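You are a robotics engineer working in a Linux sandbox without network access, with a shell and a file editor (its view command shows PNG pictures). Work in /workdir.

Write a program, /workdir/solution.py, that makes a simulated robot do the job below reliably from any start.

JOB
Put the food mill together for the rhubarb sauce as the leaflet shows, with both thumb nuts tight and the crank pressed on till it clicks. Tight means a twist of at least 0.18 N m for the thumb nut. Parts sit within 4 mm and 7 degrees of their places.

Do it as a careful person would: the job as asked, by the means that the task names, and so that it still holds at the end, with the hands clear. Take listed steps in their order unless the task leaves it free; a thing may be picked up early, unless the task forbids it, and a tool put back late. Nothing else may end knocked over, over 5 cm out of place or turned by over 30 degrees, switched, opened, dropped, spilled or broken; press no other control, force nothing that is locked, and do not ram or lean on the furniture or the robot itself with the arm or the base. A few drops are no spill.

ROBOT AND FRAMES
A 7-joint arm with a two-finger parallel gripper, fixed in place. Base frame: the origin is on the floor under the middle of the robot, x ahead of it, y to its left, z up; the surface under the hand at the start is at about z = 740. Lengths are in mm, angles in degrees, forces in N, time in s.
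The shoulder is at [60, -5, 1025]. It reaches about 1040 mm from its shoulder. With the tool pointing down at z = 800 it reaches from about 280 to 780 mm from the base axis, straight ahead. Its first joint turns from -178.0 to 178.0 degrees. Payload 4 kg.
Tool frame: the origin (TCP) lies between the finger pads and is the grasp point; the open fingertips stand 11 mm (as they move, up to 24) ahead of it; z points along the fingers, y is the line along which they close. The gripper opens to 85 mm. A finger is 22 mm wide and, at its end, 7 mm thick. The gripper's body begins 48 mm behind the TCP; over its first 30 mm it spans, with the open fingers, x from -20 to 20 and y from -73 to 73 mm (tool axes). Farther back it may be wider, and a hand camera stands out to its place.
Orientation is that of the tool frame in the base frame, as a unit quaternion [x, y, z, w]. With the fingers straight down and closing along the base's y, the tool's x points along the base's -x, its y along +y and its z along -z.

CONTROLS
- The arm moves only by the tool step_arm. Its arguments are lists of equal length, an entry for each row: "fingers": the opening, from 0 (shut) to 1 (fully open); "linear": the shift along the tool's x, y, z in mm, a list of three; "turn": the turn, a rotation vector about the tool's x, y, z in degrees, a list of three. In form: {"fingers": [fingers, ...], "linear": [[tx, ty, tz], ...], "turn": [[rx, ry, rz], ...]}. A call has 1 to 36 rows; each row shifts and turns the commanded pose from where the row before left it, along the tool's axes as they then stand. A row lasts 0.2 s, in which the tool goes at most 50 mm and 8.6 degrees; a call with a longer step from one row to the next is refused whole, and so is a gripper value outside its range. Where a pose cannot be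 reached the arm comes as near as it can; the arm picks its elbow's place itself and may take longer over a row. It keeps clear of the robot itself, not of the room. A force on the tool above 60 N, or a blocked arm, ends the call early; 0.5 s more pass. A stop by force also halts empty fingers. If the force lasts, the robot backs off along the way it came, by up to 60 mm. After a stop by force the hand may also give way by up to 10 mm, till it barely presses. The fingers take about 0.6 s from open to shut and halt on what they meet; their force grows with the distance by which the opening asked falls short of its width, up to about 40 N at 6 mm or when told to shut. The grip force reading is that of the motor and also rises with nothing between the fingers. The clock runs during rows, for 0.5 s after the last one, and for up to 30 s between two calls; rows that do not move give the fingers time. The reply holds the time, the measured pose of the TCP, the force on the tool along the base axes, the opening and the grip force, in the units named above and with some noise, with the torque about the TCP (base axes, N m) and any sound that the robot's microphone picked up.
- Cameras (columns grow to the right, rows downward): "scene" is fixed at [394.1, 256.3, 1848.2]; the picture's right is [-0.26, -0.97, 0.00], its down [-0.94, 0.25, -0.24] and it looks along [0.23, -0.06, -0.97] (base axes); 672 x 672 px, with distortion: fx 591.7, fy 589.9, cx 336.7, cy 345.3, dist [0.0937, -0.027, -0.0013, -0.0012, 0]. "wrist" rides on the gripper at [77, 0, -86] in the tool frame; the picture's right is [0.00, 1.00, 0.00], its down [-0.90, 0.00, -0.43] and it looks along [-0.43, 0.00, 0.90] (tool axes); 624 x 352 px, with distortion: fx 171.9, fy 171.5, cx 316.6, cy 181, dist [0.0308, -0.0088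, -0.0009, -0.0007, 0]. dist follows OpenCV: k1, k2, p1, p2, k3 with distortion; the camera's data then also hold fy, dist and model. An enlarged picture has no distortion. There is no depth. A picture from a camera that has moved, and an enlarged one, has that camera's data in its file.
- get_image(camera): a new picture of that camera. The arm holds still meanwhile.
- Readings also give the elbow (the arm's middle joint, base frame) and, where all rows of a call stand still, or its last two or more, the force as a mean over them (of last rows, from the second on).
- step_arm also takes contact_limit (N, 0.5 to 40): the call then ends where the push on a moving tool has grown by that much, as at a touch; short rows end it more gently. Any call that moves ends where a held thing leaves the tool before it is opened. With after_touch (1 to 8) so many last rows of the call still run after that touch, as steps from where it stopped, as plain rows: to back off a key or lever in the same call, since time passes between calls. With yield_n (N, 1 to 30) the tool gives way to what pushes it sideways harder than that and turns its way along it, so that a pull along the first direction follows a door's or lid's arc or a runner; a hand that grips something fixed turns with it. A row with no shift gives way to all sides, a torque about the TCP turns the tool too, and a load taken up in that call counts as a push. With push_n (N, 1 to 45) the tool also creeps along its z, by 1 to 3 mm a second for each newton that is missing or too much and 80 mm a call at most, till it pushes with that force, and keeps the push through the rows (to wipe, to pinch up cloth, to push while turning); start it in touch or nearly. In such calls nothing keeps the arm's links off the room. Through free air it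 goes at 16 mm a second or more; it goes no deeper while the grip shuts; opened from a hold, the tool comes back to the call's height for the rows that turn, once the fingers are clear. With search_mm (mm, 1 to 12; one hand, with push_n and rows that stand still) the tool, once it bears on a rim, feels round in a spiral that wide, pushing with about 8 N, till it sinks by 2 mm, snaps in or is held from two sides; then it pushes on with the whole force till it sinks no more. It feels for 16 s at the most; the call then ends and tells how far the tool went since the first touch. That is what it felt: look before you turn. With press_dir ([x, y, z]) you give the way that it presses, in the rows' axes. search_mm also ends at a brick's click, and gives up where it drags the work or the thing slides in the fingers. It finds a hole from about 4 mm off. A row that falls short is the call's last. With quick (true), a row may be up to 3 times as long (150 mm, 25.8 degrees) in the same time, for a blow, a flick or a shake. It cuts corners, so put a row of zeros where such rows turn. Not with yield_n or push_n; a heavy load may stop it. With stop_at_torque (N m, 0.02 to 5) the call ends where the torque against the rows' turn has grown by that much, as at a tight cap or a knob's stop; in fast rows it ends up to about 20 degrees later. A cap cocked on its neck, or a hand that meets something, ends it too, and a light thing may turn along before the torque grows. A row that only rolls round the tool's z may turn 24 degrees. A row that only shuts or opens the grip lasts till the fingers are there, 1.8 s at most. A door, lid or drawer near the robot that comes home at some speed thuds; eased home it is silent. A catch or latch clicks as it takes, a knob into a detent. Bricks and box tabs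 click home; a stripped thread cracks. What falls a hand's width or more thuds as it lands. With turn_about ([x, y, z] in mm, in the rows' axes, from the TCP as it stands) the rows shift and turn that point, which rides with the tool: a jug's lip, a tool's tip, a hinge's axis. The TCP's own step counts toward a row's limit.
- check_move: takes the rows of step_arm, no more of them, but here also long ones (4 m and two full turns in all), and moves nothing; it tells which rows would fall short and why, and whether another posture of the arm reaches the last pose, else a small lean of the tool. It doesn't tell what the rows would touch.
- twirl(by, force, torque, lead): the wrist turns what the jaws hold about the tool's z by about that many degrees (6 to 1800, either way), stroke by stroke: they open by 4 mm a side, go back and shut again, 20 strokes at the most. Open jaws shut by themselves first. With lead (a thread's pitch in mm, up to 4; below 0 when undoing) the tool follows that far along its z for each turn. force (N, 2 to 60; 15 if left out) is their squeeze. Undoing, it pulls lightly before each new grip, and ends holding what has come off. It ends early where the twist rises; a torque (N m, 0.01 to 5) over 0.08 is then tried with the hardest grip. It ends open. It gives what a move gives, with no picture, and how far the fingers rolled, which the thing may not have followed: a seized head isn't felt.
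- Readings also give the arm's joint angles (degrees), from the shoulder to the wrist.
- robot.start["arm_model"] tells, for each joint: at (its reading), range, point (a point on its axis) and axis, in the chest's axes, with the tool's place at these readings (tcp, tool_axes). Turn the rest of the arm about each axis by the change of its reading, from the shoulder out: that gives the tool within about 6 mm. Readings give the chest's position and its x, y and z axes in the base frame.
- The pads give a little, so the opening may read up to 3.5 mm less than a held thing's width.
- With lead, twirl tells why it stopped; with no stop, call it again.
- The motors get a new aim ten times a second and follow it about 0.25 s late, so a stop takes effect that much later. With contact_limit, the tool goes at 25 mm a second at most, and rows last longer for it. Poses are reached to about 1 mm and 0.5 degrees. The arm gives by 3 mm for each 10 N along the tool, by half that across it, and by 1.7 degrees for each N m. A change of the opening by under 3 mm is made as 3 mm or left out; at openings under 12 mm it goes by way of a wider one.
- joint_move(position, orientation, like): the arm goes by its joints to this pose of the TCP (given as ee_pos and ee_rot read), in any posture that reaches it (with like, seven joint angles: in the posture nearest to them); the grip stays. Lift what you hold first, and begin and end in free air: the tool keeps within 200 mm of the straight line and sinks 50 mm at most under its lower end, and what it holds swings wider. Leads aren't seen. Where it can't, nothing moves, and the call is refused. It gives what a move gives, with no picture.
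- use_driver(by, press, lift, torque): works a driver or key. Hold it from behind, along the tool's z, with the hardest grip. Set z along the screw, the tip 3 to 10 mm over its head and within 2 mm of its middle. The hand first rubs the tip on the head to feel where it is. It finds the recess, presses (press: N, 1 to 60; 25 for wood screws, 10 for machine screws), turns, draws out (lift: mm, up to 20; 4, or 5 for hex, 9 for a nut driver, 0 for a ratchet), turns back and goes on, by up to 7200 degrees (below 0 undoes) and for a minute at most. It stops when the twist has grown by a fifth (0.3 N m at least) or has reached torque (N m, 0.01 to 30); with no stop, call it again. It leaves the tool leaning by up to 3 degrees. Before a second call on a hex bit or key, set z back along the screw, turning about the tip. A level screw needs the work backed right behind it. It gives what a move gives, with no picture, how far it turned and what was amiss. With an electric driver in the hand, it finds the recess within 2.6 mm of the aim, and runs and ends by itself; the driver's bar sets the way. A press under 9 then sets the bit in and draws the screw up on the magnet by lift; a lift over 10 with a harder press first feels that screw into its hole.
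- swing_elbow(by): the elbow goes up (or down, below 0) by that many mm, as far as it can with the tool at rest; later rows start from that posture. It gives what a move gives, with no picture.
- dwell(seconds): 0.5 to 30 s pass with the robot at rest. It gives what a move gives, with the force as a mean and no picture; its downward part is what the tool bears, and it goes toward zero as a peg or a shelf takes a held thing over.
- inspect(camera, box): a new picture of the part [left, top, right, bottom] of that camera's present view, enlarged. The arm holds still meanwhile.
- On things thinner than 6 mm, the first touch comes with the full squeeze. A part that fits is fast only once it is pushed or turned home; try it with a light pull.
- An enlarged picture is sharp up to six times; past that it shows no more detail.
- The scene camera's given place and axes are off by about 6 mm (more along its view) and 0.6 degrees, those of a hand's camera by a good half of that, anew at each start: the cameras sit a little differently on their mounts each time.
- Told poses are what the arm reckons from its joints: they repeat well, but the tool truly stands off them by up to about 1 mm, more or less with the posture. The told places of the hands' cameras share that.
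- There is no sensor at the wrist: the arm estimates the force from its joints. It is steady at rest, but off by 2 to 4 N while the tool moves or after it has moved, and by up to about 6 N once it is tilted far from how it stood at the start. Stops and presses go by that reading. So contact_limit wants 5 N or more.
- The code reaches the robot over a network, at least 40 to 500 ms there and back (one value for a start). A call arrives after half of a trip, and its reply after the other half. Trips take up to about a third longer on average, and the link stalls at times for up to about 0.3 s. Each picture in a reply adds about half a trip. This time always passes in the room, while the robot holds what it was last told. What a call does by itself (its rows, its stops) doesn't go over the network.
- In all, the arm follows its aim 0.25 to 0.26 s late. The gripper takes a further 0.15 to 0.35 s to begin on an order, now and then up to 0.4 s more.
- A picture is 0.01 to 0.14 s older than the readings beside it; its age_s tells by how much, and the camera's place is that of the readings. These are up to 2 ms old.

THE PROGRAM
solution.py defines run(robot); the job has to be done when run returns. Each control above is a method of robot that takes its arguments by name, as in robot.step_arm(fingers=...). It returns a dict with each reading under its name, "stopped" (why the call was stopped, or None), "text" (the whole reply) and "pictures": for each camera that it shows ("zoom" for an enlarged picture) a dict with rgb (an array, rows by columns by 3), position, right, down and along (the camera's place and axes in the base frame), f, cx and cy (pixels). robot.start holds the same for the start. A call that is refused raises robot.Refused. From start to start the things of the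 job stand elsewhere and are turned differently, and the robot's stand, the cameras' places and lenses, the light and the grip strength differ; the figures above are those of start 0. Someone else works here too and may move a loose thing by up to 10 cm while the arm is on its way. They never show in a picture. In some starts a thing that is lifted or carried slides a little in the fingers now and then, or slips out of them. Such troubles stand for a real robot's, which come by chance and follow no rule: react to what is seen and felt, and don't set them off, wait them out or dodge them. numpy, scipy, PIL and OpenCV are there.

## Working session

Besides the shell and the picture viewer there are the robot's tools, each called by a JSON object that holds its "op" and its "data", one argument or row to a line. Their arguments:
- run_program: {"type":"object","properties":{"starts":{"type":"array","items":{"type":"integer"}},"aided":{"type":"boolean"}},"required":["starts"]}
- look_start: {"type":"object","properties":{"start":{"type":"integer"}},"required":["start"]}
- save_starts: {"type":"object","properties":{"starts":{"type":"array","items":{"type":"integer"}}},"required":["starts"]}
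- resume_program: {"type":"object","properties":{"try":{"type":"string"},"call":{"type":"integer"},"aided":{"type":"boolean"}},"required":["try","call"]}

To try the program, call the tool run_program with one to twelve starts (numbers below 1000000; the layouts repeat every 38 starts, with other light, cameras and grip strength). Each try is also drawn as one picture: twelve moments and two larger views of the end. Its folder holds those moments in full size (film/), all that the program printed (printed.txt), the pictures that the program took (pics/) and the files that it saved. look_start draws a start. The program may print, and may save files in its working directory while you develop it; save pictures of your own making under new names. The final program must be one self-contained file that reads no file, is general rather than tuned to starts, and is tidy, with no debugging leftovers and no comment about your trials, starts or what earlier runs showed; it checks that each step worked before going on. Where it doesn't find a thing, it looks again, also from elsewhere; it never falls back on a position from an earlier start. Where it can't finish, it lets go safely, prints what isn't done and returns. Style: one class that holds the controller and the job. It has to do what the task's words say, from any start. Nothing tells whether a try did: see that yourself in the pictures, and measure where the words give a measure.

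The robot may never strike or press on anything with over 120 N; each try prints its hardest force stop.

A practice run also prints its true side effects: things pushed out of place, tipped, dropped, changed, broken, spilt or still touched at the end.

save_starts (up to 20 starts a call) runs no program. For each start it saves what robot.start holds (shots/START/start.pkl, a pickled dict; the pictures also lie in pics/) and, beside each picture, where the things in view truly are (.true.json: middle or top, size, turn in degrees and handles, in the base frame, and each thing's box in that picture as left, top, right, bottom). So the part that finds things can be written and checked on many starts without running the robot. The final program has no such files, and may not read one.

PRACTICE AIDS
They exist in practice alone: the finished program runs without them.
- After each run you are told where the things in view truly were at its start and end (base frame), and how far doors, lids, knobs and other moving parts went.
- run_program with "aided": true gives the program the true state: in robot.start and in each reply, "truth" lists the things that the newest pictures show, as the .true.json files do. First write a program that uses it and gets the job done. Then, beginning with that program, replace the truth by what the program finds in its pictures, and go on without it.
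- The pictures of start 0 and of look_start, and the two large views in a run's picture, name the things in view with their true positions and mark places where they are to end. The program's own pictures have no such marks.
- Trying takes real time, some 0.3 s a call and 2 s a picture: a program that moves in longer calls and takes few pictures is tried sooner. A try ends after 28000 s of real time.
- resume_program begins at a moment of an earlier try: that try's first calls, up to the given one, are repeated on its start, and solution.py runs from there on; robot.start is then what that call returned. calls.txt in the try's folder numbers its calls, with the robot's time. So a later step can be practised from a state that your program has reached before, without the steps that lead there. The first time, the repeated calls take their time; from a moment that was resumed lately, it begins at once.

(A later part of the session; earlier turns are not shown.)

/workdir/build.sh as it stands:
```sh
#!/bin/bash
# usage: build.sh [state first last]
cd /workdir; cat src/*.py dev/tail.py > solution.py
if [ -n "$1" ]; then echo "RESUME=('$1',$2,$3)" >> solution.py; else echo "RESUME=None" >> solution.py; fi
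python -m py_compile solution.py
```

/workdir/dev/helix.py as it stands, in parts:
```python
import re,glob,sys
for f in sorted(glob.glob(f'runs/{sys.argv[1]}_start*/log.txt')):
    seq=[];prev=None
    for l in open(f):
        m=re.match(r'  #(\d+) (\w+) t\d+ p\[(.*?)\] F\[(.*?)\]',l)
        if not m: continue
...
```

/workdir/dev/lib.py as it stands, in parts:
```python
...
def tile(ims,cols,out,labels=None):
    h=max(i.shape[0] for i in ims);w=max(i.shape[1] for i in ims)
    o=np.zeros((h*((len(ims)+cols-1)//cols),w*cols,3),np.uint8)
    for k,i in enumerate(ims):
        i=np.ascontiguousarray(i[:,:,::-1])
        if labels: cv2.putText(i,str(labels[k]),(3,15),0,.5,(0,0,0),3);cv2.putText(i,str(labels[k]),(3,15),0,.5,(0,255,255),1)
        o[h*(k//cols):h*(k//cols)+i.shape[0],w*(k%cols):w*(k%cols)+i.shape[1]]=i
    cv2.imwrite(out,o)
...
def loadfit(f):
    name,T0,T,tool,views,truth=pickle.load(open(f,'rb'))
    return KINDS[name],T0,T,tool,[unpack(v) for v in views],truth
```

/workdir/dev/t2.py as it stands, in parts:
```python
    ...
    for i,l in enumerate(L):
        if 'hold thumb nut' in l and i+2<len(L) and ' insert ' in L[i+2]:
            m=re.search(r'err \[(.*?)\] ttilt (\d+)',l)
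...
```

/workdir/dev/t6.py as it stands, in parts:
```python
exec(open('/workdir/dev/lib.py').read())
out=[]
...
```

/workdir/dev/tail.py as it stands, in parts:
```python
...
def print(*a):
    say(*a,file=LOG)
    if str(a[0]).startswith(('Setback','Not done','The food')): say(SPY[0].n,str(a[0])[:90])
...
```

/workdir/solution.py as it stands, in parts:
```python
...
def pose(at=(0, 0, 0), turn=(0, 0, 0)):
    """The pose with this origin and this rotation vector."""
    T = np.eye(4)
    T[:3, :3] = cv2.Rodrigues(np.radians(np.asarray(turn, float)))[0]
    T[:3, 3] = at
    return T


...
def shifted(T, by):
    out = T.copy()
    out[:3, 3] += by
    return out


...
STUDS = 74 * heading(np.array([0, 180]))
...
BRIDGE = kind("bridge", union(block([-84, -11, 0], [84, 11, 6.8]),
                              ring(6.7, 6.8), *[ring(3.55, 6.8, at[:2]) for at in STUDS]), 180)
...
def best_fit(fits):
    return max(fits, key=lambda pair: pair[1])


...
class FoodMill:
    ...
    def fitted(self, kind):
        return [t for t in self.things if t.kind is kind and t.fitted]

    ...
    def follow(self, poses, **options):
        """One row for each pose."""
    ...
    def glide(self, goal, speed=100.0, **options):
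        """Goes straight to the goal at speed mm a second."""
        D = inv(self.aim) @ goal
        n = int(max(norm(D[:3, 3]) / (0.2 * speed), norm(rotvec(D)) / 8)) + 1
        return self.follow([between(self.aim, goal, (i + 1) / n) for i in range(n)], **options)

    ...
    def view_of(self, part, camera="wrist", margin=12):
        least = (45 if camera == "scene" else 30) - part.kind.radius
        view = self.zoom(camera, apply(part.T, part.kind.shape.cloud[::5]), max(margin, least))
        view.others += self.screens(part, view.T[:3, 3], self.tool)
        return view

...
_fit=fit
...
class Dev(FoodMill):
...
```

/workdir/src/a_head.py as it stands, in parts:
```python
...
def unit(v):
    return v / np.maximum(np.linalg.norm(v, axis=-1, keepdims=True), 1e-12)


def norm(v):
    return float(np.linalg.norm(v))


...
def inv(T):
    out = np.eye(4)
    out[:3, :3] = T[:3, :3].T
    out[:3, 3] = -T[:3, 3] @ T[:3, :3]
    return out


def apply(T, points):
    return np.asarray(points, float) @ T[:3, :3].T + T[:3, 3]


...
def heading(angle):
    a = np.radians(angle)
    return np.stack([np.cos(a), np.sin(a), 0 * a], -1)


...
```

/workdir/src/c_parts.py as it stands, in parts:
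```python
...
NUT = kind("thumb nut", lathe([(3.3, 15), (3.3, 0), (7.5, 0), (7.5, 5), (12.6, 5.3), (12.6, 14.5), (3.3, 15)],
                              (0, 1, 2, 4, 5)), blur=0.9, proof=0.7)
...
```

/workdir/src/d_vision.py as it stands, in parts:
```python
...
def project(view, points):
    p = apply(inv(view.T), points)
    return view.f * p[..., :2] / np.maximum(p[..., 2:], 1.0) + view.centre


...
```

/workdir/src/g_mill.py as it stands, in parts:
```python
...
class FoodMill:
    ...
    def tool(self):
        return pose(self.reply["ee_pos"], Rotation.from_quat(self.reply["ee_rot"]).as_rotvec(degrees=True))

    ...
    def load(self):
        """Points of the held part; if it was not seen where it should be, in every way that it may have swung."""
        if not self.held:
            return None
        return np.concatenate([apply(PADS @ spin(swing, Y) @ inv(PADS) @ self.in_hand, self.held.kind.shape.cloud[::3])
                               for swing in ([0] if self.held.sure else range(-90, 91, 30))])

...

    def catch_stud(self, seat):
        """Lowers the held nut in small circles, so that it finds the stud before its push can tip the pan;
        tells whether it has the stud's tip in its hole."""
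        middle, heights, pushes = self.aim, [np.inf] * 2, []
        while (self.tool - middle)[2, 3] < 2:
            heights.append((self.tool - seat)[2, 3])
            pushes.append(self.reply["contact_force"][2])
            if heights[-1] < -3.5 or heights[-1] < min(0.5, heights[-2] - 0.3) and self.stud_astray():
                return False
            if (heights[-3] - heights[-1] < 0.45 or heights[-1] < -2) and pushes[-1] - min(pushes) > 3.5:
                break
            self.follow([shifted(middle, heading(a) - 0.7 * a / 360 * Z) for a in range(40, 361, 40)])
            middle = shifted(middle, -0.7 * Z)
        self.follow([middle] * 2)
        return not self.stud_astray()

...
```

```bash
cd /workdir && cat > dev/helix2.py <<'E'
exec(open('/workdir/dev/lib.py').read())
import re
for f in sorted(glob.glob(f'runs/{sys.argv[1]}_start*/log.txt')):
    L=open(f).read().split('\n')
    for i,l in enumerate(L):
        if 'hold thumb nut' in l and ' insert ' in L[i+2] and 'catch_stud' in L[i+4]:
            n=int(l.split()[0][1:]); _,_,T,tool,_,truth=pickle.load(open(f[:-7]+f'v/{n:04d}_hold.pkl','rb'))
            c=apply(T,NUT.middle); tn=[t for t in truth if 'nut' in t['name'] and norm(c-t['centre'])<9]
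            z=tn[0]['centre'][2] if tn else c[2]
            j=i+3; seq=[]
            while 'catch_stud' in L[j] or ' insert ' in L[j] or L[j].startswith(('@','  ~','   in')):
                m=re.search(r' p\[(.*?)\] F\[(.*?)\]',L[j]); j+=1
                if m: seq.append((float(m[1].split(',')[2])-tool[2,3]+z-903,float(m[2].split(',')[2])))
            ok='twist' in L[j] and not any('Setback' in x for x in L[j:j+25])
            if len(sys.argv)>2 or not ok or seq[-1][0]>1.3:
                print(f[6:8],f[14:-8],n,f'e{c[2]-z:.1f}',' '.join(f'{a:.1f}/{b-seq[0][1]:.0f}' for a,b in seq).replace('/-0','/0'),'' if ok else 'FAIL')
E
python3 dev/helix2.py 033 all; python3 dev/helix2.py '02[89]'; grep -h "astray" runs/033_start12[0238]/log.txt | cut -c1-130
```

```text
33 100 487 e-0.8 4.8/0 4.0/2 2.8/2 0.8/-1 1.5/1 1.0/2 0.8/3 0.6/5 0.7/5 
33 100 676 e0.1 4.1/0 3.9/0 2.8/-2 1.5/-1 1.4/2 1.4/2 1.4/2 
33 117 557 e-0.2 5.4/0 4.4/0 3.4/0 2.2/-1 0.9/-1 0.9/0 0.8/2 0.8/4 1.0/6 
33 117 760 e-0.3 4.8/0 4.8/-2 4.0/0 2.7/-1 1.1/-3 0.7/-1 0.3/0 0.3/3 0.5/2 
33 118 514 e0.0 4.5/0 3.8/2 3.3/1 1.8/0 1.1/0 0.7/2 0.6/4 0.6/4 0.6/5 
33 118 666 e0.4 5.1/0 3.7/3 3.0/1 2.9/3 2.7/6 2.8/3 
33 120 484 e-1.0 5.7/0 5.5/-1 3.9/-2 3.2/-1 2.6/-2 1.0/-3 0.8/-2 0.8/0 0.7/2 0.7/2 
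33 120 646 e-0.0 4.7/0 3.7/0 3.4/-1 2.3/-2 1.2/0 1.2/2 1.1/2 1.0/4 1.1/4 FAIL
33 120 755 e-0.7 5.2/0 4.8/0 4.2/0 3.2/0 1.8/0 1.5/0 1.4/3 1.2/3 1.1/5 1.2/5 
33 121 533 e1.0 5.2/0 4.4/-1 3.6/-2 2.2/1 0.9/-2 0.4/-1 0.0/0 0.0/1 -0.2/1 
33 121 691 e0.7 4.9/0 4.3/-1 3.8/0 3.0/-2 3.1/1 2.9/1 2.2/3 1.6/4 1.3/6 0.8/4 0.1/4 -0.3/5 -0.2/5 
33 122 478 e0.7 4.4/0 4.4/0 3.5/-1 2.0/-2 1.8/-1 0.1/-1 FAIL
33 122 532 e-1.3 5.8/0 6.0/0 5.0/-1 4.6/0 4.2/-1 3.1/0 1.1/-5 2.3/-1 1.5/-1 2.1/-1 
33 122 703 e-0.1 5.4/0 4.7/-1 4.0/-1 2.4/-1 1.6/-3 0.8/0 0.9/2 0.9/5 0.7/3 
33 123 529 e-0.1 4.9/0 4.1/-1 2.9/0 2.9/-1 2.2/-1 1.8/3 1.7/6 1.5/7 1.4/7 FAIL
33 123 588 e0.8 4.1/0 3.9/-2 2.7/-2 2.1/-1 1.5/0 1.2/3 1.1/3 1.2/2 FAIL
33 123 641 e0.4 5.0/0 3.6/-1 3.4/-2 1.1/-5 0.7/-2 0.2/-2 0.2/1 0.1/2 0.1/2 
33 123 796 e-0.3 5.8/0 4.4/-1 3.4/0 2.4/-1 2.5/-2 1.3/-2 0.2/0 0.1/3 0.1/4 -0.1/4 
33 124 527 e-0.7 5.9/0 5.6/-3 5.1/-4 4.0/-4 2.9/-3 2.6/-3 1.5/-3 1.1/-2 0.2/-2 0.3/1 0.2/0 0.2/0 
33 124 693 e0.6 4.4/0 3.6/-1 2.6/-1 1.0/-1 0.9/-1 0.8/1 0.7/2 0.7/2 0.6/4 0.5/4 
33 125 487 e-1.1 6.6/0 4.9/-2 4.1/-2 2.9/-1 1.3/-4 1.5/-1 0.6/-2 0.5/-1 0.4/2 0.4/2 
33 125 693 e-0.2 5.2/0 4.4/0 4.2/-1 2.9/-2 2.9/-1 1.6/-3 1.1/0 1.0/3 0.8/3 0.8/2 
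33 126 488 e0.6 3.8/0 3.0/-1 3.0/-2 0.5/-4 0.0/-5 1.1/-2 0.3/-2 0.2/0 0.2/1 0.2/1 
33 126 644 e0.2 3.7/0 3.1/-1 3.1/0 1.3/-2 1.0/-1 0.9/2 0.7/2 
33 127 665 e0.6 4.8/0 3.9/-1 3.4/-2 0.8/-2 1.1/-1 0.6/-1 0.6/1 0.6/4 0.6/3 
33 127 869 e-0.6 6.0/0 5.4/-1 3.4/-2 2.7/-2 1.8/-1 1.5/-1 0.2/-1 0.2/1 0.1/3 0.4/2 
33 128 578 e-0.2 5.1/0 4.9/0 3.5/-1 2.3/-1 2.2/-1 0.7/-1 FAIL
33 128 628 e-0.8 5.6/0 4.9/0 3.8/1 3.7/1 2.8/1 1.2/2 1.2/2 1.1/4 1.0/3 
33 128 785 e-0.3 5.4/0 4.8/-1 3.7/-1 2.6/-1 1.2/-2 1.1/-1 1.1/2 1.0/2 
28 114 740 e0.0 4.6/0 5.1/-2 3.0/-1 2.7/-1 1.9/-1 1.9/2 1.8/3 1.6/3 
28 62 463 e-1.1 5.6/0 5.4/-2 4.3/-2 2.7/-2 1.9/-4 1.4/-2 1.2/0 1.3/3 1.3/3 
28 64 635 e0.6 4.8/0 4.1/-1 3.6/0 1.1/-3 0.5/-2 0.5/-2 0.6/3 0.5/2 FAIL
28 65 529 e0.2 5.0/0 3.8/-1 3.1/0 2.7/-2 1.7/-1 0.7/-1 -0.4/-1 -1.5/0 -2.0/-1 -2.1/0 -2.2/2 -2.2/2 -2.2/2 FAIL
29 101 682 e1.0 4.6/0 3.8/-1 3.6/0 2.6/-1 2.3/2 2.2/4 2.1/4 
29 102 627 e-1.3 5.5/0 5.6/0 4.1/0 2.9/-1 2.1/-3 1.9/0 1.8/3 1.8/3 
29 59 526 e1.0 4.2/0 4.1/0 2.5/2 1.8/0 1.8/2 0.1/0 0.1/1 0.0/4 -0.3/4 FAIL
29 59 553 e1.6 3.7/0 3.2/1 2.1/1 1.4/0 0.6/0 0.0/1 -0.8/0 -1.7/-1 -2.7/0 -3.7/0 -4.0/-1 -5.2/-1 FAIL
29 65 751 e1.6 3.4/0 2.3/9 2.4/2 2.4/3 2.4/4 2.5/4 
29 96 485 e-0.1 6.1/0 4.6/2 4.2/-1 3.2/-2 3.3/1 2.4/-1 1.3/1 1.3/1 1.2/2 1.5/3 FAIL
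29 96 714 e-0.5 6.0/0 4.9/0 3.9/1 2.7/0 2.3/-1 2.0/2 0.8/-2 0.4/3 0.4/3 0.4/3 FAIL
29 96 785 e-1.3 6.8/0 5.6/0 5.3/0 4.3/-1 3.1/0 2.0/-2 2.0/0 1.8/2 1.6/1 
29 97 469 e-0.6 5.3/0 5.6/0 4.2/0 3.1/0 2.3/0 1.4/1 1.3/2 1.1/4 1.4/4 
29 98 702 e-1.7 6.5/0 6.0/-2 5.7/-2 4.2/-2 4.0/-2 2.4/-1 1.6/-2 1.6/0 1.6/3 1.6/3 
29 99 477 e-0.7 5.9/0 4.6/0 4.4/3 3.5/2 3.5/-1 2.5/0 2.9/3 3.0/4 2.9/3 FAIL
29 99 633 e-1.4 6.3/0 5.8/-1 4.8/-2 3.3/-2 2.2/-1 2.3/-2 1.7/1 1.6/3 1.3/2 1.0/2 FAIL
@492 astray pan share 0.82 at [584.2 103.9 860.6] tilt 0.0 yaw 143.7 moved [0.8 0.5]  err [-0.2  0.6 -0.4] ttilt 0 tyaw 143
@497 astray pan share 0.71 at [583.6 104.7 860. ] tilt 0.0 yaw 143.2 moved [1.1 0.1]  err [-0.8  0.5 -1. ] ttilt 0 tyaw 143
@657 astray pan share 0.79 at [579.8 106.4 861.1] tilt 0.0 yaw 143.0 moved [2.4 0.5]  err [-0.6  0.2  0.1] ttilt 0 tyaw 143
@767 astray pan share 0.75 at [581.2 105.5 859.2] tilt 0.0 yaw 143.4 moved [1.7 0.5]  err [-0.1 -0.7 -1.8] ttilt 0 tyaw 144
@486 astray pan share 0.62 at [715.3 103.3 862.1] tilt 0.0 yaw 78.3 moved [8.8 0.9]  err [1.5 0.1 1.1] ttilt 0 tyaw 77
@541 astray pan share 0.68 at [713.8  96.1 858.9] tilt 0.0 yaw 77.1 moved [2.5 0.1]  err [-0.9 -0.9 -2.1] ttilt 0 tyaw 77
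@544 astray pan share 0.71 at [712.9  95.9 859.4] tilt 0.0 yaw 76.8 moved [1.9 0.2]  err [-0.8 -0.1 -1.6] ttilt 0 tyaw 77
@546 astray pan share 0.71 at [712.8  95.9 859.3] tilt 0.0 yaw 76.9 moved [1.9 0. ]  err [-1.  -0.  -1.7] ttilt 0 tyaw 77
@711 astray pan share 0.80 at [713.5  98.3 858.7] tilt 0.0 yaw 77.0 moved [2.5 0.2]  err [-1.3  0.3 -2.3] ttilt 0 tyaw 77
@715 astray pan share 0.74 at [713.4  97.5 860.8] tilt 0.0 yaw 77.0 moved [0.4 0.2]  err [-0.4 -0.5 -0.2] ttilt 0 tyaw 77
@540 astray pan share 0.81 at [519.7  96.8 861.4] tilt 0.0 yaw -160.8 moved [2.2 2.8]  err [-0.3 -0.7  0.4] ttilt 0 tyaw -161
@598 astray pan share 0.56 at [514.   94.9 860. ] tilt 0.0 yaw -158.1 moved [6.2 2.6]  err [-1.6  0.6 -1. ] ttilt 0 tyaw -157
@649 astray pan share 0.71 at [516.1  95.1 860.4] tilt 0.0 yaw -157.6 moved [1.  0.4]  err [ 0.5 -0.2 -0.6] ttilt 0 tyaw -158
@653 astray pan share 0.69 at [515.9  95.3 860.1] tilt 0.0 yaw -157.7 moved [1.1 0.5]  err [ 0.4 -0.  -0.9] ttilt 0 tyaw -158
@805 astray pan share 0.76 at [515.6  93.7 860.9] tilt 0.0 yaw -157.5 moved [0.4 0.4]  err [ 0.  -0.6 -0.1] ttilt 0 tyaw -157
@809 astray pan share 0.76 at [514.5  93.6 860.7] tilt 0.0 yaw -157.6 moved [0.8 0.3]  err [-0.1 -0.8 -0.3] ttilt 0 tyaw -158
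@586 astray pan share 0.64 at [581.3 255.2 858.4] tilt 0.0 yaw 177.5 moved [3.1 2.1]  err [-2.1  0.2 -2.6] ttilt 0 tyaw 175
@636 astray pan share 0.78 at [583.2 254.6 860.4] tilt 0.0 yaw 174.4 moved [1.6 0.2]  err [ 0.3 -0.4 -0.6] ttilt 0 tyaw 174
@640 astray pan share 0.77 at [582.7 254.5 860.4] tilt 0.0 yaw 174.3 moved [1.4 0.3]  err [-0.1 -0.4 -0.6] ttilt 0 tyaw 174
@795 astray pan share 0.65 at [581.2 255.2 861.1] tilt 0.0 yaw 174.7 moved [0.5 0. ]  err [-0.7 -0.7  0.1] ttilt 0 tyaw 175
```

```bash
cd /workdir && cat > dev/t7.py <<'E'
exec(open('/workdir/dev/lib.py').read())
ims=[];labs=[]
for s,h,a in ((120,646,657),(121,691,704),(122,478,486),(123,529,540),(123,588,598),(128,578,586)):
    for f in (f'{h-1:04d}_mill',f'{a:04d}_astray'):
        kind,T0,T,tool,views,truth=loadfit(f'runs/033_start{s}/v/{f}.pkl'); v=views[0]
        b=[t for t in truth if 'bridge' in t['name']][0]; n=min([t for t in truth if 'nut' in t['name']],key=lambda t:norm(tool[:3,3]-t['centre']))
        st=min([np.array(b['centre'])+k*74*heading(b['yaw']) for k in (1,-1)],key=lambda p:norm(p-n['centre']))
        print(s,f,'nut in tool',apply(inv(tool),np.array(n['centre'])).round(1),'z',n['centre'][2],'tilt',n['tilt'],'yaw',n['yaw'],'stud-nut(tool)',(tool[:3,:3].T@((st-n['centre'])*[1,1,0])).round(1)[:2],'radial(tool)',(tool[:3,:3].T@unit(st-b['centre'])).round(1)[:2],'btilt',b['tilt'])
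        c=project(v,apply(tool,25*Z)); r=v.f*45/130
        ims.append(cv2.resize(cv2.getRectSubPix(v.rgb,(int(2*r),int(2*r)),tuple(map(float,c))),(300,300),interpolation=cv2.INTER_CUBIC)); labs.append(f'{s} {f}')
tile(ims[::2]+ims[1::2],6,'/tmp/a.png',labs[::2]+labs[1::2])
E
python3 dev/t7.py
```

```text
120 0645_mill nut in tool [-0.7 -0.1 24.2] z 925.0 tilt 0 yaw 16.0 stud-nut(tool) [0.2 0.5] radial(tool) [0.9 0.5] btilt 0
120 0657_astray nut in tool [-4.6  0.6 24.3] z 904.0 tilt 0 yaw 14.0 stud-nut(tool) [-0.1 -1.5] radial(tool) [0.9 0.5] btilt 0
121 0690_mill nut in tool [-0.9  0.5 21.8] z 925.0 tilt 0 yaw -160.0 stud-nut(tool) [0.4 0.1] radial(tool) [0.9 0.5] btilt 0
121 0704_astray nut in tool [-1.5  0.4 21.9] z 903.0 tilt 6 yaw -159.0 stud-nut(tool) [7.  2.4] radial(tool) [0.9 0.4] btilt 5
122 0477_mill nut in tool [-0.6 -0.4 20.8] z 925.0 tilt 1 yaw 161.0 stud-nut(tool) [0.5 0.4] radial(tool) [ 0.9 -0.5] btilt 0
122 0486_astray nut in tool [-1.   0.3 20.8] z 903.0 tilt 3 yaw 160.0 stud-nut(tool) [ 6.4 -7.8] radial(tool) [ 0.9 -0.5] btilt 0
123 0528_mill nut in tool [-0.1  0.3 20.8] z 925.0 tilt 0 yaw 60.0 stud-nut(tool) [-0.6 -0.2] radial(tool) [-0.9  0.5] btilt 0
123 0540_astray nut in tool [-0.2 -0.4 20.2] z 905.0 tilt 1 yaw 60.0 stud-nut(tool) [-0.8 -5.9] radial(tool) [-0.9  0.4] btilt 0
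123 0587_mill nut in tool [ 0.2  0.5 20.5] z 925.0 tilt 0 yaw -169.0 stud-nut(tool) [ 0.5 -0.9] radial(tool) [ 0.3 -1. ] btilt 0
123 0598_astray nut in tool [-0.1 -0.6 20.7] z 904.0 tilt 0 yaw -168.0 stud-nut(tool) [-1.7 -6.2] radial(tool) [ 0.2 -1. ] btilt 0
128 0577_mill nut in tool [-0.4  0.3 20.8] z 926.0 tilt 0 yaw -148.0 stud-nut(tool) [ 0.5 -1.4] radial(tool) [-1.  -0.3] btilt 0
128 0586_astray nut in tool [-0.3  0.4 20.5] z 904.0 tilt 0 yaw -147.0 stud-nut(tool) [0.2 0.6] radial(tool) [-1.  -0.3] btilt 0
```

View /tmp/a.png

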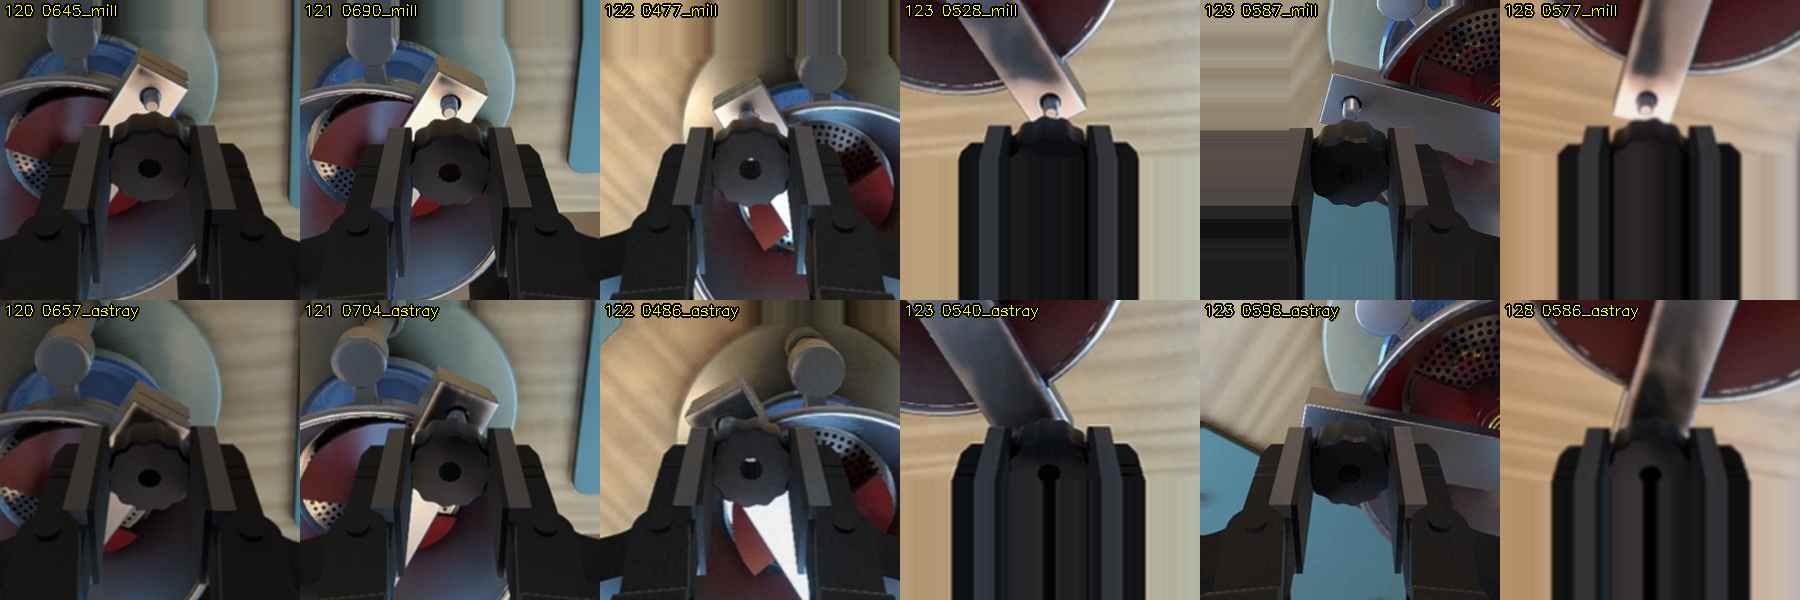

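```bash
cd /workdir && cat > dev/exp_catch.py <<'E'
class Done(Exception): pass
def stud_now(s):
    b=s.fitted(BRIDGE)[0]; nut=s.tool@s.in_hand
    v=s.view_of(b); v.doubt=.01
    T,sh=best_fit(_fit(BRIDGE,shifted(b.T,a),[v],(5,5,.1,.001,.001,3),(5,3,2,1.2,.8)) for a in [0*X,*5*heading(np.arange(0,360,90))])
    st=min(apply(T,STUDS),key=lambda p:norm(p-nut[:3,3]))
    N,sn=best_fit(_fit(NUT,shifted(nut,k*s.tool[:3,0]),[v],(3,3,.01,.01,.01,1),(3,2,1.2,.8,.5)) for k in (0,-3,3))
    tn=min([t for t in s.robot.truth if 'nut' in t['name']],key=lambda t:norm(nut[:3,3]-t['centre'])); tb=[t for t in s.robot.truth if 'bridge' in t['name']][0]
    return st,N[:3,3],f"z{tn['centre'][2]:.0f} t{tn['tilt']} bt{tb['tilt']}"
def one(s,T): s.follow([T])
def _cs(s,seat):
    R=s.tool[:3,:3]; f=lambda v:str((R.T@(v*[1,1,0]))[:2].round(1))
    for dx,dy in OFFS:
        s.glide(shifted(seat,6*Z),20)
        st,nut,tr=stud_now(s); z0=s.tool[2,3]
        base=shifted(seat,((s.tool-seat)[:3,3]+st-nut)*[1,1,0]+R@[dx,dy,0]); ih=nut-s.tool[:3,3]
        s.glide(shifted(base,3.6*Z),10); seq=[]; F=[]
        for h in np.arange(3.2,-2.5,-.4):
            one(s,shifted(base,h*Z)); F.append(s.reply['contact_force'][2]); z=(s.tool-seat)[2,3]; seq.append(f'{z:.1f}/{F[-1]-F[0]:.0f}')
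            if z-h>1.3: break
        off=s.tool[:3,3]+ih-st
        st1,nut1,tr1=stud_now(s)
        h+=.6
        s.follow([shifted(base,h*Z)]*2); s.glide(shifted(base,h*Z+R@[0,2.5*(1 if dy>=0 else -1),0]),5)
        st2,nut2,tr2=stud_now(s)
        s.glide(shifted(base,h*Z),5)
        print('@E',(dx,dy),tr,f'h{z0-seat[2,3]:.1f}','off',f(off),' '.join(seq[-7:]),'| stud',f(st1-st),'rel',f(nut1-st1),tr1,'| stud',f(st2-st),'rel',f(nut2-st2),tr2)
    raise Done
Dev.catch_stud=_cs
_run=run
def run(robot):
    try: _run(robot)
    except Done: pass
E
./build.sh 033_start121/state_661.pkl 10 11; cat dev/exp_catch.py >> solution.py; echo "OFFS=[(0,0),(0,.5),(0,-.5),(0,1),(0,-1),(1,0),(-1,0),(0,1.5),(0,-1.5),(0,2),(0,-2),(2,0),(-2,0),(0,3),(0,-3),(0,4.5),(0,0)]" >> solution.py
```

```text
(no output)
```

{"op": "resume_program", "data": {
  "try": "033_start121",
  "call": 661,
  "aided": true
}}

```text
start 121: the program ran to its end; ended at 1351 s after 356 calls; force stops 0; side effects: mill nut1 is still touched; picture: runs/034_start121/film.png
truly, at the start (base frame, mm): mill stand middle [526.0, 146.0, 755.0], turned 29.0 degrees; mill leg middle [489.0, 330.0, 790.0], turned 87.0 degrees; mill leg middle [539.0, 327.0, 790.0], turned 87.0 degrees; mill leg middle [589.0, 324.0, 790.0], turned 87.0 degrees; sauce bowl middle [506.0, 497.0, 771.0], turned -112.0 degrees; mill pan middle [695.0, 492.0, 784.0], turned 120.0 degrees; sieve disc middle [526.0, -245.0, 759.0], turned 32.0 degrees; mill paddle middle [483.0, -32.0, 794.0], turned -95.0 degrees; mill spring middle [551.0, -161.0, 759.0], turned 85.0 degrees; mill bridge middle [720.0, -120.0, 759.0], turned -90.0 degrees; thumb nut middle [448.0, -116.0, 755.0], turned -17.0 degrees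; thumb nut middle [631.0, -164.0, 756.0], turned 87.0 degrees; mill crank middle [743.0, 18.0, 755.0], turned 136.0 degrees; mill parts board middle [600.0, -120.0, 750.0], turned -90.0 degrees
truly, at the end (base frame, mm): mill stand middle [526.0, 146.0, 755.0], turned 29.0 degrees; mill leg middle [492.0, 207.0, 794.0], turned -155.0 degrees; mill leg middle [489.0, 86.0, 794.0], turned -152.0 degrees; mill leg middle [597.0, 144.0, 794.0], turned -152.0 degrees; sauce bowl middle [528.0, 146.0, 775.0], turned 100.0 degrees; mill pan middle [522.0, 138.0, 861.0], turned 148.0 degrees; sieve disc middle [525.0, 145.0, 840.0], turned -64.0 degrees; mill paddle middle [525.0, 145.0, 877.0], turned 134.0 degrees; mill bridge middle [526.0, 145.0, 886.0], turned 148.0 degrees; thumb nut middle [463.0, 184.0, 897.0], turned -39.0 degrees; thumb nut middle [587.0, 107.0, 905.0], turned -157.0 degrees; mill crank middle [743.0, 18.0, 755.0], turned 136.0 degrees; mill parts board middle [600.0, -120.0, 750.0], turned -90.0 degrees; food mill leaflet middle [924.0, 105.0, 873.0], turned -89.0 degrees; mill pan board middle [605.0, 423.0, 751.0], turned -93.0 degrees
```

```bash
cd /workdir && grep "^@E\|Setb\|hold thumb" runs/034_start121/log.txt | sed 's/  */ /g; s/\/-0/\/0/g'
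```

```text
@684 hold thumb nut share 0.89 at [ 600.8 -120.9 787.6] tilt 0.1 yaw -87.1 moved [0.5 0. ] err [-0.2 0.1 -0.4] ttilt 0 tyaw -155
@691 hold thumb nut share 0.88 at [590.7 108.7 926.1] tilt 0.2 yaw -90.7 moved [0.1 0. ] err [-0.3 0.7 0.1] ttilt 0 tyaw -159
@E (0, 0) z910 t0 bt0 h5.7 off [ 0.3 -0.5] 0.5/0 0.5/0 -0.0/2 -0.0/2 -0.0/4 -0.0/4 -0.0/5 | stud [3. 2.2] rel [-2.5 -2.5] z904 t0 bt0 | stud [-1.3 2.2] rel [1.8 0.1] z905 t0 bt0
@E (0, 0.5) z909 t0 bt0 h5.1 off [-0.2 0.2] 0.5/-2 0.5/-2 0.1/0 0.1/1 0.1/2 0.1/2 0.1/3 | stud [3.3 0.3] rel [-3.2 0.2] z904 t0 bt0 | stud [2.3 2.9] rel [-2.5 -1.1] z905 t0 bt0
@E (0, -0.5) z910 t0 bt0 h5.7 off [ 0.2 -0.4] 0.3/2 0.3/2 0.3/2 0.2/4 0.2/4 0.1/6 0.1/6 | stud [-3.8 -5. ] rel [4.4 4.6] z904 t0 bt0 | stud [-2.8 -6. ] rel [3.2 3.7] z905 t0 bt0
@E (0, 1) z911 t2 bt0 h5.9 off [0.2 1.1] -0.2/-1 -0.2/0 -0.2/0 -0.3/2 -0.3/2 -0.3/2 -0.4/4 | stud [-3.4 0.9] rel [4.6 0.1] z903 t0 bt0 | stud [-4.6 1.3] rel [5.8 1.1] z903 t1 bt0
@E (0, -1) z910 t2 bt0 h6.5 off [-0. -0.9] 0.9/-2 0.2/-1 0.2/-1 -0.2/-1 -0.3/0 -0.1/1 -0.1/1 | stud [ 3.3 -0.3] rel [-3.2 -0.6] z904 t0 bt0 | stud [-2.4 -0.9] rel [ 2.1 -1.5] z904 t0 bt0
@E (1, 0) z910 t2 bt0 h6.6 off [ 0.8 -0.3] 0.6/-1 -0.3/0 -0.3/-2 -0.3/3 -0.4/3 -0.4/3 -0.4/5 | stud [-0.6 -0.1] rel [ 1.3 -0.3] z903 t0 bt0 | stud [-0.8 1.8] rel [ 1.3 -0.2] z903 t0 bt0
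@E (-1, 0) z910 t2 bt0 h5.9 off [-0.4 -0.6] 2.4/0 1.6/0 1.6/1 1.5/3 1.5/3 1.5/4 1.4/5 | stud [0. 6.1] rel [ 0. -6.2] z905 t6 bt0 | stud [-0.8 7.8] rel [-0.2 -5.7] z905 t6 bt1
@E (0, 1.5) z909 t6 bt0 h5.5 off [-0.2 1.2] 1.1/1 1.1/1 1.1/1 1.0/3 1.0/3 0.9/5 0.9/5 | stud [ 0.1 -0.1] rel [-0.5 1.4] z905 t6 bt0 | stud [0.2 1.6] rel [-0.3 1.4] z905 t6 bt0
@E (0, -1.5) z910 t6 bt0 h5.8 off [-0.3 -1.4] 1.5/0 1.5/0 1.5/0 1.2/2 1.2/3 1.2/3 1.2/5 | stud [0.1 0.1] rel [ 0. -1.6] z905 t5 bt0 | stud [-0.8 -0.1] rel [ 0.8 -3.1] z905 t5 bt0
@E (0, 2) z909 t6 bt0 h5.3 off [0.2 2. ] 0.7/-3 0.5/-3 -0.0/0 -0.0/1 -0.0/2 -0.1/2 -0.1/3 | stud [-1. 1.7] rel [ 1.4 -0.3] z903 t0 bt0 | stud [-1.5 2.9] rel [ 1.2 -0. ] z904 t0 bt0
@E (0, -2) z909 t1 bt0 h6.1 off [-0.1 -1.3] 1.0/0 0.8/0 0.5/2 0.5/2 0.5/2 0.4/4 0.4/4 | stud [2. 0.2] rel [-2. -1.7] z903 t0 bt0 | stud [-0.7 -4.1] rel [0.5 0.6] z904 t0 bt0
@E (2, 0) z909 t1 bt0 h6.1 off [ 2. -0.4] 0.9/-1 0.6/-2 0.4/1 0.4/2 0.4/2 0.3/4 0.3/4 | stud [0.6 0.2] rel [ 0.9 -0.6] z903 t0 bt0 | stud [-0.2 1.7] rel [ 2. -0.2] z903 t0 bt0
@E (-2, 0) z909 t1 bt0 h6.6 off [-2. -0.] 1.8/0 1.9/0 1.9/0 1.6/2 1.6/2 1.5/3 1.5/4 | stud [-0.2 -0.9] rel [-1.8 0.8] z904 t1 bt0 | stud [-4.7 -1. ] rel [1.8 3. ] z904 t1 bt0
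@E (0, 3) z908 t4 bt0 h5.2 off [-0.2 2.8] 2.5/0 2.5/0 1.9/1 1.9/1 1.9/2 1.8/2 1.8/4 | stud [ 0.6 -0.4] rel [0.2 3.3] z905 t4 bt0 | stud [-0.6 2.5] rel [0.6 2.4] z905 t4 bt0
@E (0, -3) z908 t4 bt0 h5.1 off [-0. -3.1] 2.0/-1 2.0/-1 2.0/-1 1.9/1 1.9/2 1.9/2 1.8/4 | stud [ 0.1 -0.1] rel [ 0. -3.] z905 t4 bt0 | stud [-0.2 -1.4] rel [ 0.1 -3.2] z905 t4 bt0
@E (0, 4.5) z908 t4 bt0 h4.8 off [-0.4 4.8] 3.1/0 1.9/0 1.9/0 1.8/2 1.8/3 1.8/3 1.8/4 | stud [ 0.4 -0.2] rel [-0.6 4.6] z905 t4 bt0 | stud [-0.4 2.2] rel [0.3 3.8] z905 t4 bt0
@E (0, 0) z908 t4 bt0 h5.2 off [-0.6 -0.3] 2.5/0 2.0/2 2.0/1 2.0/3 2.0/3 2.0/3 1.9/4 | stud [-0.7 2.1] rel [ 0.3 -2.6] z905 t4 bt0 | stud [-0.4 2.7] rel [-0.5 -1.2] z905 t4 bt0
```

```bash
cd /workdir && python3 - <<'E'
s=open('dev/exp_catch.py').read()
a=s.index('def stud_now'); b=s.index('def one(')
s=s[:a]+'''def stud_now(s,first=False):
    b=s.fitted(BRIDGE)[0]; nut=s.tool@s.in_hand
    v=s.view_of(b); v.doubt=.01
    tn=min([t for t in s.robot.truth if 'nut' in t['name']],key=lambda t:norm(nut[:3,3]-t['centre'])); tb=[t for t in s.robot.truth if 'bridge' in t['name']][0]
    T=pose([*tb['centre'][:2],b.T[2,3]],tb['yaw']*Z); ts=min(apply(T,STUDS),key=lambda p:norm(p-nut[:3,3]))
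    T,sh=_fit(BRIDGE,T,[v],(.5,.5,.1,.001,.001,.4),(1.2,.8))
    st=min(apply(T,STUDS),key=lambda p:norm(p-nut[:3,3]))
    N,sn=_fit(NUT,shifted(nut,tn['centre']-apply(nut,NUT.middle)),[v],(.5,.5,.3,1,1,1),(1.2,.8,.5))
    rel=(s.tool[:3,:3].T@((tn['centre']-ts)*[1,1,0]))[:2].round(1)
    return st,N[:3,3],f"z{tn['centre'][2]:.0f} t{tn['tilt']} bt{tb['tilt']}"
'''+s[b:]
open('dev/exp_catch.py','w').write(s)
E
./build.sh 033_start121/state_661.pkl 10 11; cat dev/exp_catch.py >> solution.py; echo "OFFS=[(0,0),(0,0),(0,.5),(0,-.5),(0,1),(0,-1),(1,0),(-1,0),(0,0),(.5,0),(-.5,0),(0,1.5),(0,-1.5),(1.5,0),(-1.5,0),(0,2),(0,-2),(2,0),(-2,0),(0,2.5),(0,-2.5),(0,0)]" >> solution.py
```

```text
(no output)
```

{"op": "resume_program", "data": {
  "try": "033_start121",
  "call": 661,
  "aided": true
}}

```text
start 121: the program ran to its end; ended at 1425 s after 462 calls; force stops 0; side effects: mill nut1 is still touched; picture: runs/035_start121/film.png
truly, at the start (base frame, mm): mill stand middle [526.0, 146.0, 755.0], turned 29.0 degrees; mill leg middle [489.0, 330.0, 790.0], turned 87.0 degrees; mill leg middle [539.0, 327.0, 790.0], turned 87.0 degrees; mill leg middle [589.0, 324.0, 790.0], turned 87.0 degrees; sauce bowl middle [506.0, 497.0, 771.0], turned -112.0 degrees; mill pan middle [695.0, 492.0, 784.0], turned 120.0 degrees; sieve disc middle [526.0, -245.0, 759.0], turned 32.0 degrees; mill paddle middle [483.0, -32.0, 794.0], turned -95.0 degrees; mill spring middle [551.0, -161.0, 759.0], turned 85.0 degrees; mill bridge middle [720.0, -120.0, 759.0], turned -90.0 degrees; thumb nut middle [448.0, -116.0, 755.0], turned -17.0 degrees; thumb nut middle [631.0, -164.0, 756.0], turned 87.0 degrees; mill crank middle [743.0, 18.0, 755.0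], turned 136.0 degrees; mill parts board middle [600.0, -120.0, 750.0], turned -90.0 degrees
truly, at the end (base frame, mm): mill stand middle [526.0, 146.0, 755.0], turned 29.0 degrees; mill leg middle [493.0, 207.0, 795.0], turned -154.0 degrees; mill leg middle [490.0, 86.0, 795.0], turned -173.0 degrees; mill leg middle [596.0, 144.0, 794.0], turned -91.0 degrees; sauce bowl middle [528.0, 146.0, 775.0], turned 100.0 degrees; mill pan middle [523.0, 138.0, 861.0], turned 149.0 degrees; sieve disc middle [529.0, 145.0, 841.0], turned -44.0 degrees; mill paddle middle [529.0, 145.0, 878.0], turned 175.0 degrees; mill bridge middle [528.0, 145.0, 887.0], turned 149.0 degrees; thumb nut middle [464.0, 184.0, 898.0], turned -26.0 degrees; thumb nut middle [591.0, 108.0, 903.0], turned -159.0 degrees; mill crank middle [743.0, 18.0, 755.0], turned 136.0 degrees; mill parts board middle [600.0, -120.0, 750.0], turned -90.0 degrees; food mill leaflet middle [924.0, 105.0, 873.0], turned -89.0 degrees; mill pan board middle [605.0, 423.0, 751.0], turned -93.0 degrees
```

```bash
cd /workdir && grep "^@E\|Setb\|hold thumb" runs/035_start121/log.txt | sed 's/  */ /g; s/\/-0/\/0/g; s/ bt0//g'
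```

```text
@684 hold thumb nut share 0.90 at [ 601.3 -121.7 787.2] tilt 0.0 yaw -89.6 moved [0.7 0. ] err [ 0.3 0.3 -0.8] ttilt 0 tyaw -158
@691 hold thumb nut share 0.88 at [590.7 108.5 926.8] tilt 0.0 yaw -91.2 moved [0.5 0. ] err [-0.3 0.5 -0.2] ttilt 0 tyaw -159
@E (0, 0) z909 t0 h5.3 off [ 0.6 -0.3] 0.3/1 -0.8/2 -0.8/2 -0.8/4 -0.8/4 -0.8/4 -0.9/6 | stud [0.3 0. ] rel [-0.2 -0.5] z903 t0 | stud [0.1 1.9] rel [-0.1 -0.5] z903 t0
@E (0, 0) z910 t1 h6.4 off [ 0.7 -0.3] 0.5/0 -0.8/1 -0.8/1 -0.9/3 -0.9/3 -0.9/3 -0.9/5 | stud [0.5 0.2] rel [-0.1 -0.4] z903 t0 | stud [-0.1 1.9] rel [ 0.3 -0.5] z904 t0
@E (0, 0.5) z910 t2 h5.9 off [-0.1 0.2] -0.4/-2 -0.4/-2 -0.5/-2 -0.5/1 -0.6/1 -0.6/1 -0.6/3 | stud [ 0.9 -0.8] rel [-0.9 1.4] z903 t0 | stud [1.1 0.8] rel [-1. 1.] z903 t0
@E (0, -0.5) z910 t1 h5.8 off [ 0.1 -0.6] 0.0/-3 -0.1/-3 -0.1/-2 -0.2/-1 -0.2/1 -0.2/2 -0.2/2 | stud [ 0.3 -1.9] rel [-0.2 0.9] z904 t0 | stud [ 0. -3.8] rel [-0.2 0.9] z904 t0
@E (0, 1) z910 t1 h5.9 off [0.3 0.6] -0.3/-1 -0.3/-1 -0.3/-1 -0.5/2 -0.5/2 -0.5/2 -0.7/3 | stud [ 0.4 -0.5] rel [-0.7 0.5] z903 t0 | stud [0.4 1.1] rel [-0.7 0.7] z903 t0
@E (0, -1) z910 t1 h6.2 off [-0. -1.8] 1.5/-1 1.6/-1 0.8/-1 0.8/-1 0.8/0 0.8/1 0.7/3 | stud [-0.2 -0.2] rel [ 0.2 -2.5] z904 t2 | stud [-0. -0.8] rel [ 0.7 -2.8] z905 t1
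@E (1, 0) z911 t1 h6.3 off [ 1.6 -0.8] 1.5/-1 1.6/-1 1.7/-1 1.1/1 1.1/1 1.1/3 1.1/3 | stud [ 0.1 -0.3] rel [ 1.2 -0.2] z904 t1 | stud [-0.2 1.8] rel [ 1.8 -0.7] z905 t1
@E (-1, 0) z910 t1 h6.3 off [-0.1 -0.4] 2.5/0 1.5/1 1.4/1 1.5/1 1.5/3 1.4/4 1.4/6 | stud [-2.3 -5.2] rel [2.4 4.7] z905 t1 | stud [-3.3 -3.3] rel [2.3 4.8] z905 t1
@E (0, 0) z907 t1 bt2 h4.1 off [ 0.7 -0.1] 2.2/-2 2.2/-2 1.4/-1 1.4/-1 1.4/1 1.4/1 1.4/2 | stud [-1.2 -0.6] rel [1. 0.4] z904 t2 | stud [-1.6 1. ] rel [ 1.8 -0.1] z905 t2
@E (0.5, 0) z909 t1 h5.9 off [-0.1 -0.1] 0.6/1 0.4/1 0.3/2 0.2/4 0.1/4 0.1/4 0.1/4 | stud [ 0.4 -0.4] rel [-0.8 0.6] z903 t0 | stud [1.2 0.9] rel [-0.8 1.1] z903 t0
@E (-0.5, 0) z910 t1 h6.5 off [-1. -0.5] 0.5/0 0.6/0 0.6/0 0.2/2 0.2/2 0.1/3 0.1/3 | stud [-0.5 -0.8] rel [-0.6 0.6] z903 t0 | stud [-0.1 0.4] rel [-0.8 1.2] z903 t0
@E (0, 1.5) z910 t1 h6.3 off [0. 1.4] 1.6/1 0.3/0 0.2/0 0.2/0 0.1/2 0.1/3 0.1/3 | stud [0.9 0.3] rel [-0.8 0.9] z903 t0 | stud [0.8 2.2] rel [-0.7 0.9] z903 t0
@E (0, -1.5) z909 t1 h6.3 off [ 0.3 -1.7] 1.5/0 1.5/0 1.5/0 1.2/1 1.2/2 1.2/2 1.2/4 | stud [ 0.3 -0.1] rel [ 0.1 -1.5] z904 t1 | stud [-0.1 -1.5] rel [ 0.7 -2.2] z905 t1
@E (1.5, 0) z909 t1 h5.7 off [ 1.7 -0.4] 2.5/1 1.5/2 1.6/2 1.6/2 1.5/3 1.5/4 1.5/6 | stud [-1.8 -1. ] rel [3.8 0.6] z905 t1 | stud [-2.2 1. ] rel [3.6 0.5] z905 t1
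@E (-1.5, 0) z909 t1 h5.4 off [-1.5 -0.1] 1.8/0 0.7/-1 0.7/0 0.7/-1 0.6/2 0.6/2 0.6/4 | stud [-0.7 -1.1] rel [-0.9 0.8] z903 t0 | stud [-1.7 2. ] rel [ 0.1 -0.3] z903 t0
@E (0, 2) z909 t1 h6.0 off [-0.7 1.9] 1.1/-1 0.9/-1 0.1/0 0.1/0 0.1/0 0.1/2 0.1/2 | stud [-0.3 0.5] rel [0.4 1.4] z903 t0 | stud [1. 2.8] rel [-0.1 0.8] z903 t0
@E (0, -2) z909 t1 h5.6 off [-0.1 -2.1] 2.3/-1 1.5/-1 1.5/-1 1.5/-1 1.3/0 1.3/1 1.3/1 | stud [ 1.1 -0.2] rel [-1.1 -1.3] z904 t1 | stud [-0. -2.] rel [ 0.2 -1.9] z905 t1
@E (2, 0) z909 t1 h5.9 off [2. 0.9] 2.0/0 2.2/0 1.3/1 1.3/1 1.4/2 1.4/3 1.4/3 | stud [-0.6 0.5] rel [2.9 0.5] z905 t1 | stud [-0.9 1.4] rel [3.2 0.6] z905 t1
@E (-2, 0) z910 t2 h6.1 off [-1.8 0. ] 0.6/-1 0.5/-1 0.0/0 0.0/0 0.0/2 0.0/2 -0.1/3 | stud [-2.4 1. ] rel [ 1.2 -0.5] z903 t0 | stud [-1.9 2.4] rel [ 0.3 -0.8] z903 t0
@E (0, 2.5) z910 t1 h5.9 off [0.2 2.4] 0.9/2 1.0/2 1.0/2 0.8/2 0.8/3 0.8/3 0.7/5 | stud [ 0.3 -0.6] rel [-0.8 3. ] z904 t1 | stud [0.2 1.7] rel [-0.5 1.7] z904 t1
@E (0, -2.5) z909 t1 h6.1 off [ 0.9 -2.6] 0.8/2 0.1/1 0.1/1 0.1/1 0.0/3 0.0/3 -0.1/5 | stud [-0.4 -2. ] rel [1. 0.] z903 t0 | stud [-1.5 -4. ] rel [ 1.9 -0.2] z904 t0
@E (0, 0) z909 t1 h5.8 off [-0.4 -0.2] 1.0/-2 1.0/-2 1.0/-1 0.9/1 0.9/1 0.8/3 0.8/3 | stud [2.5 0.4] rel [ 0.6 -0.4] z903 t0 | stud [3. 2.5] rel [ 0.7 -1.3] z903 t0
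```

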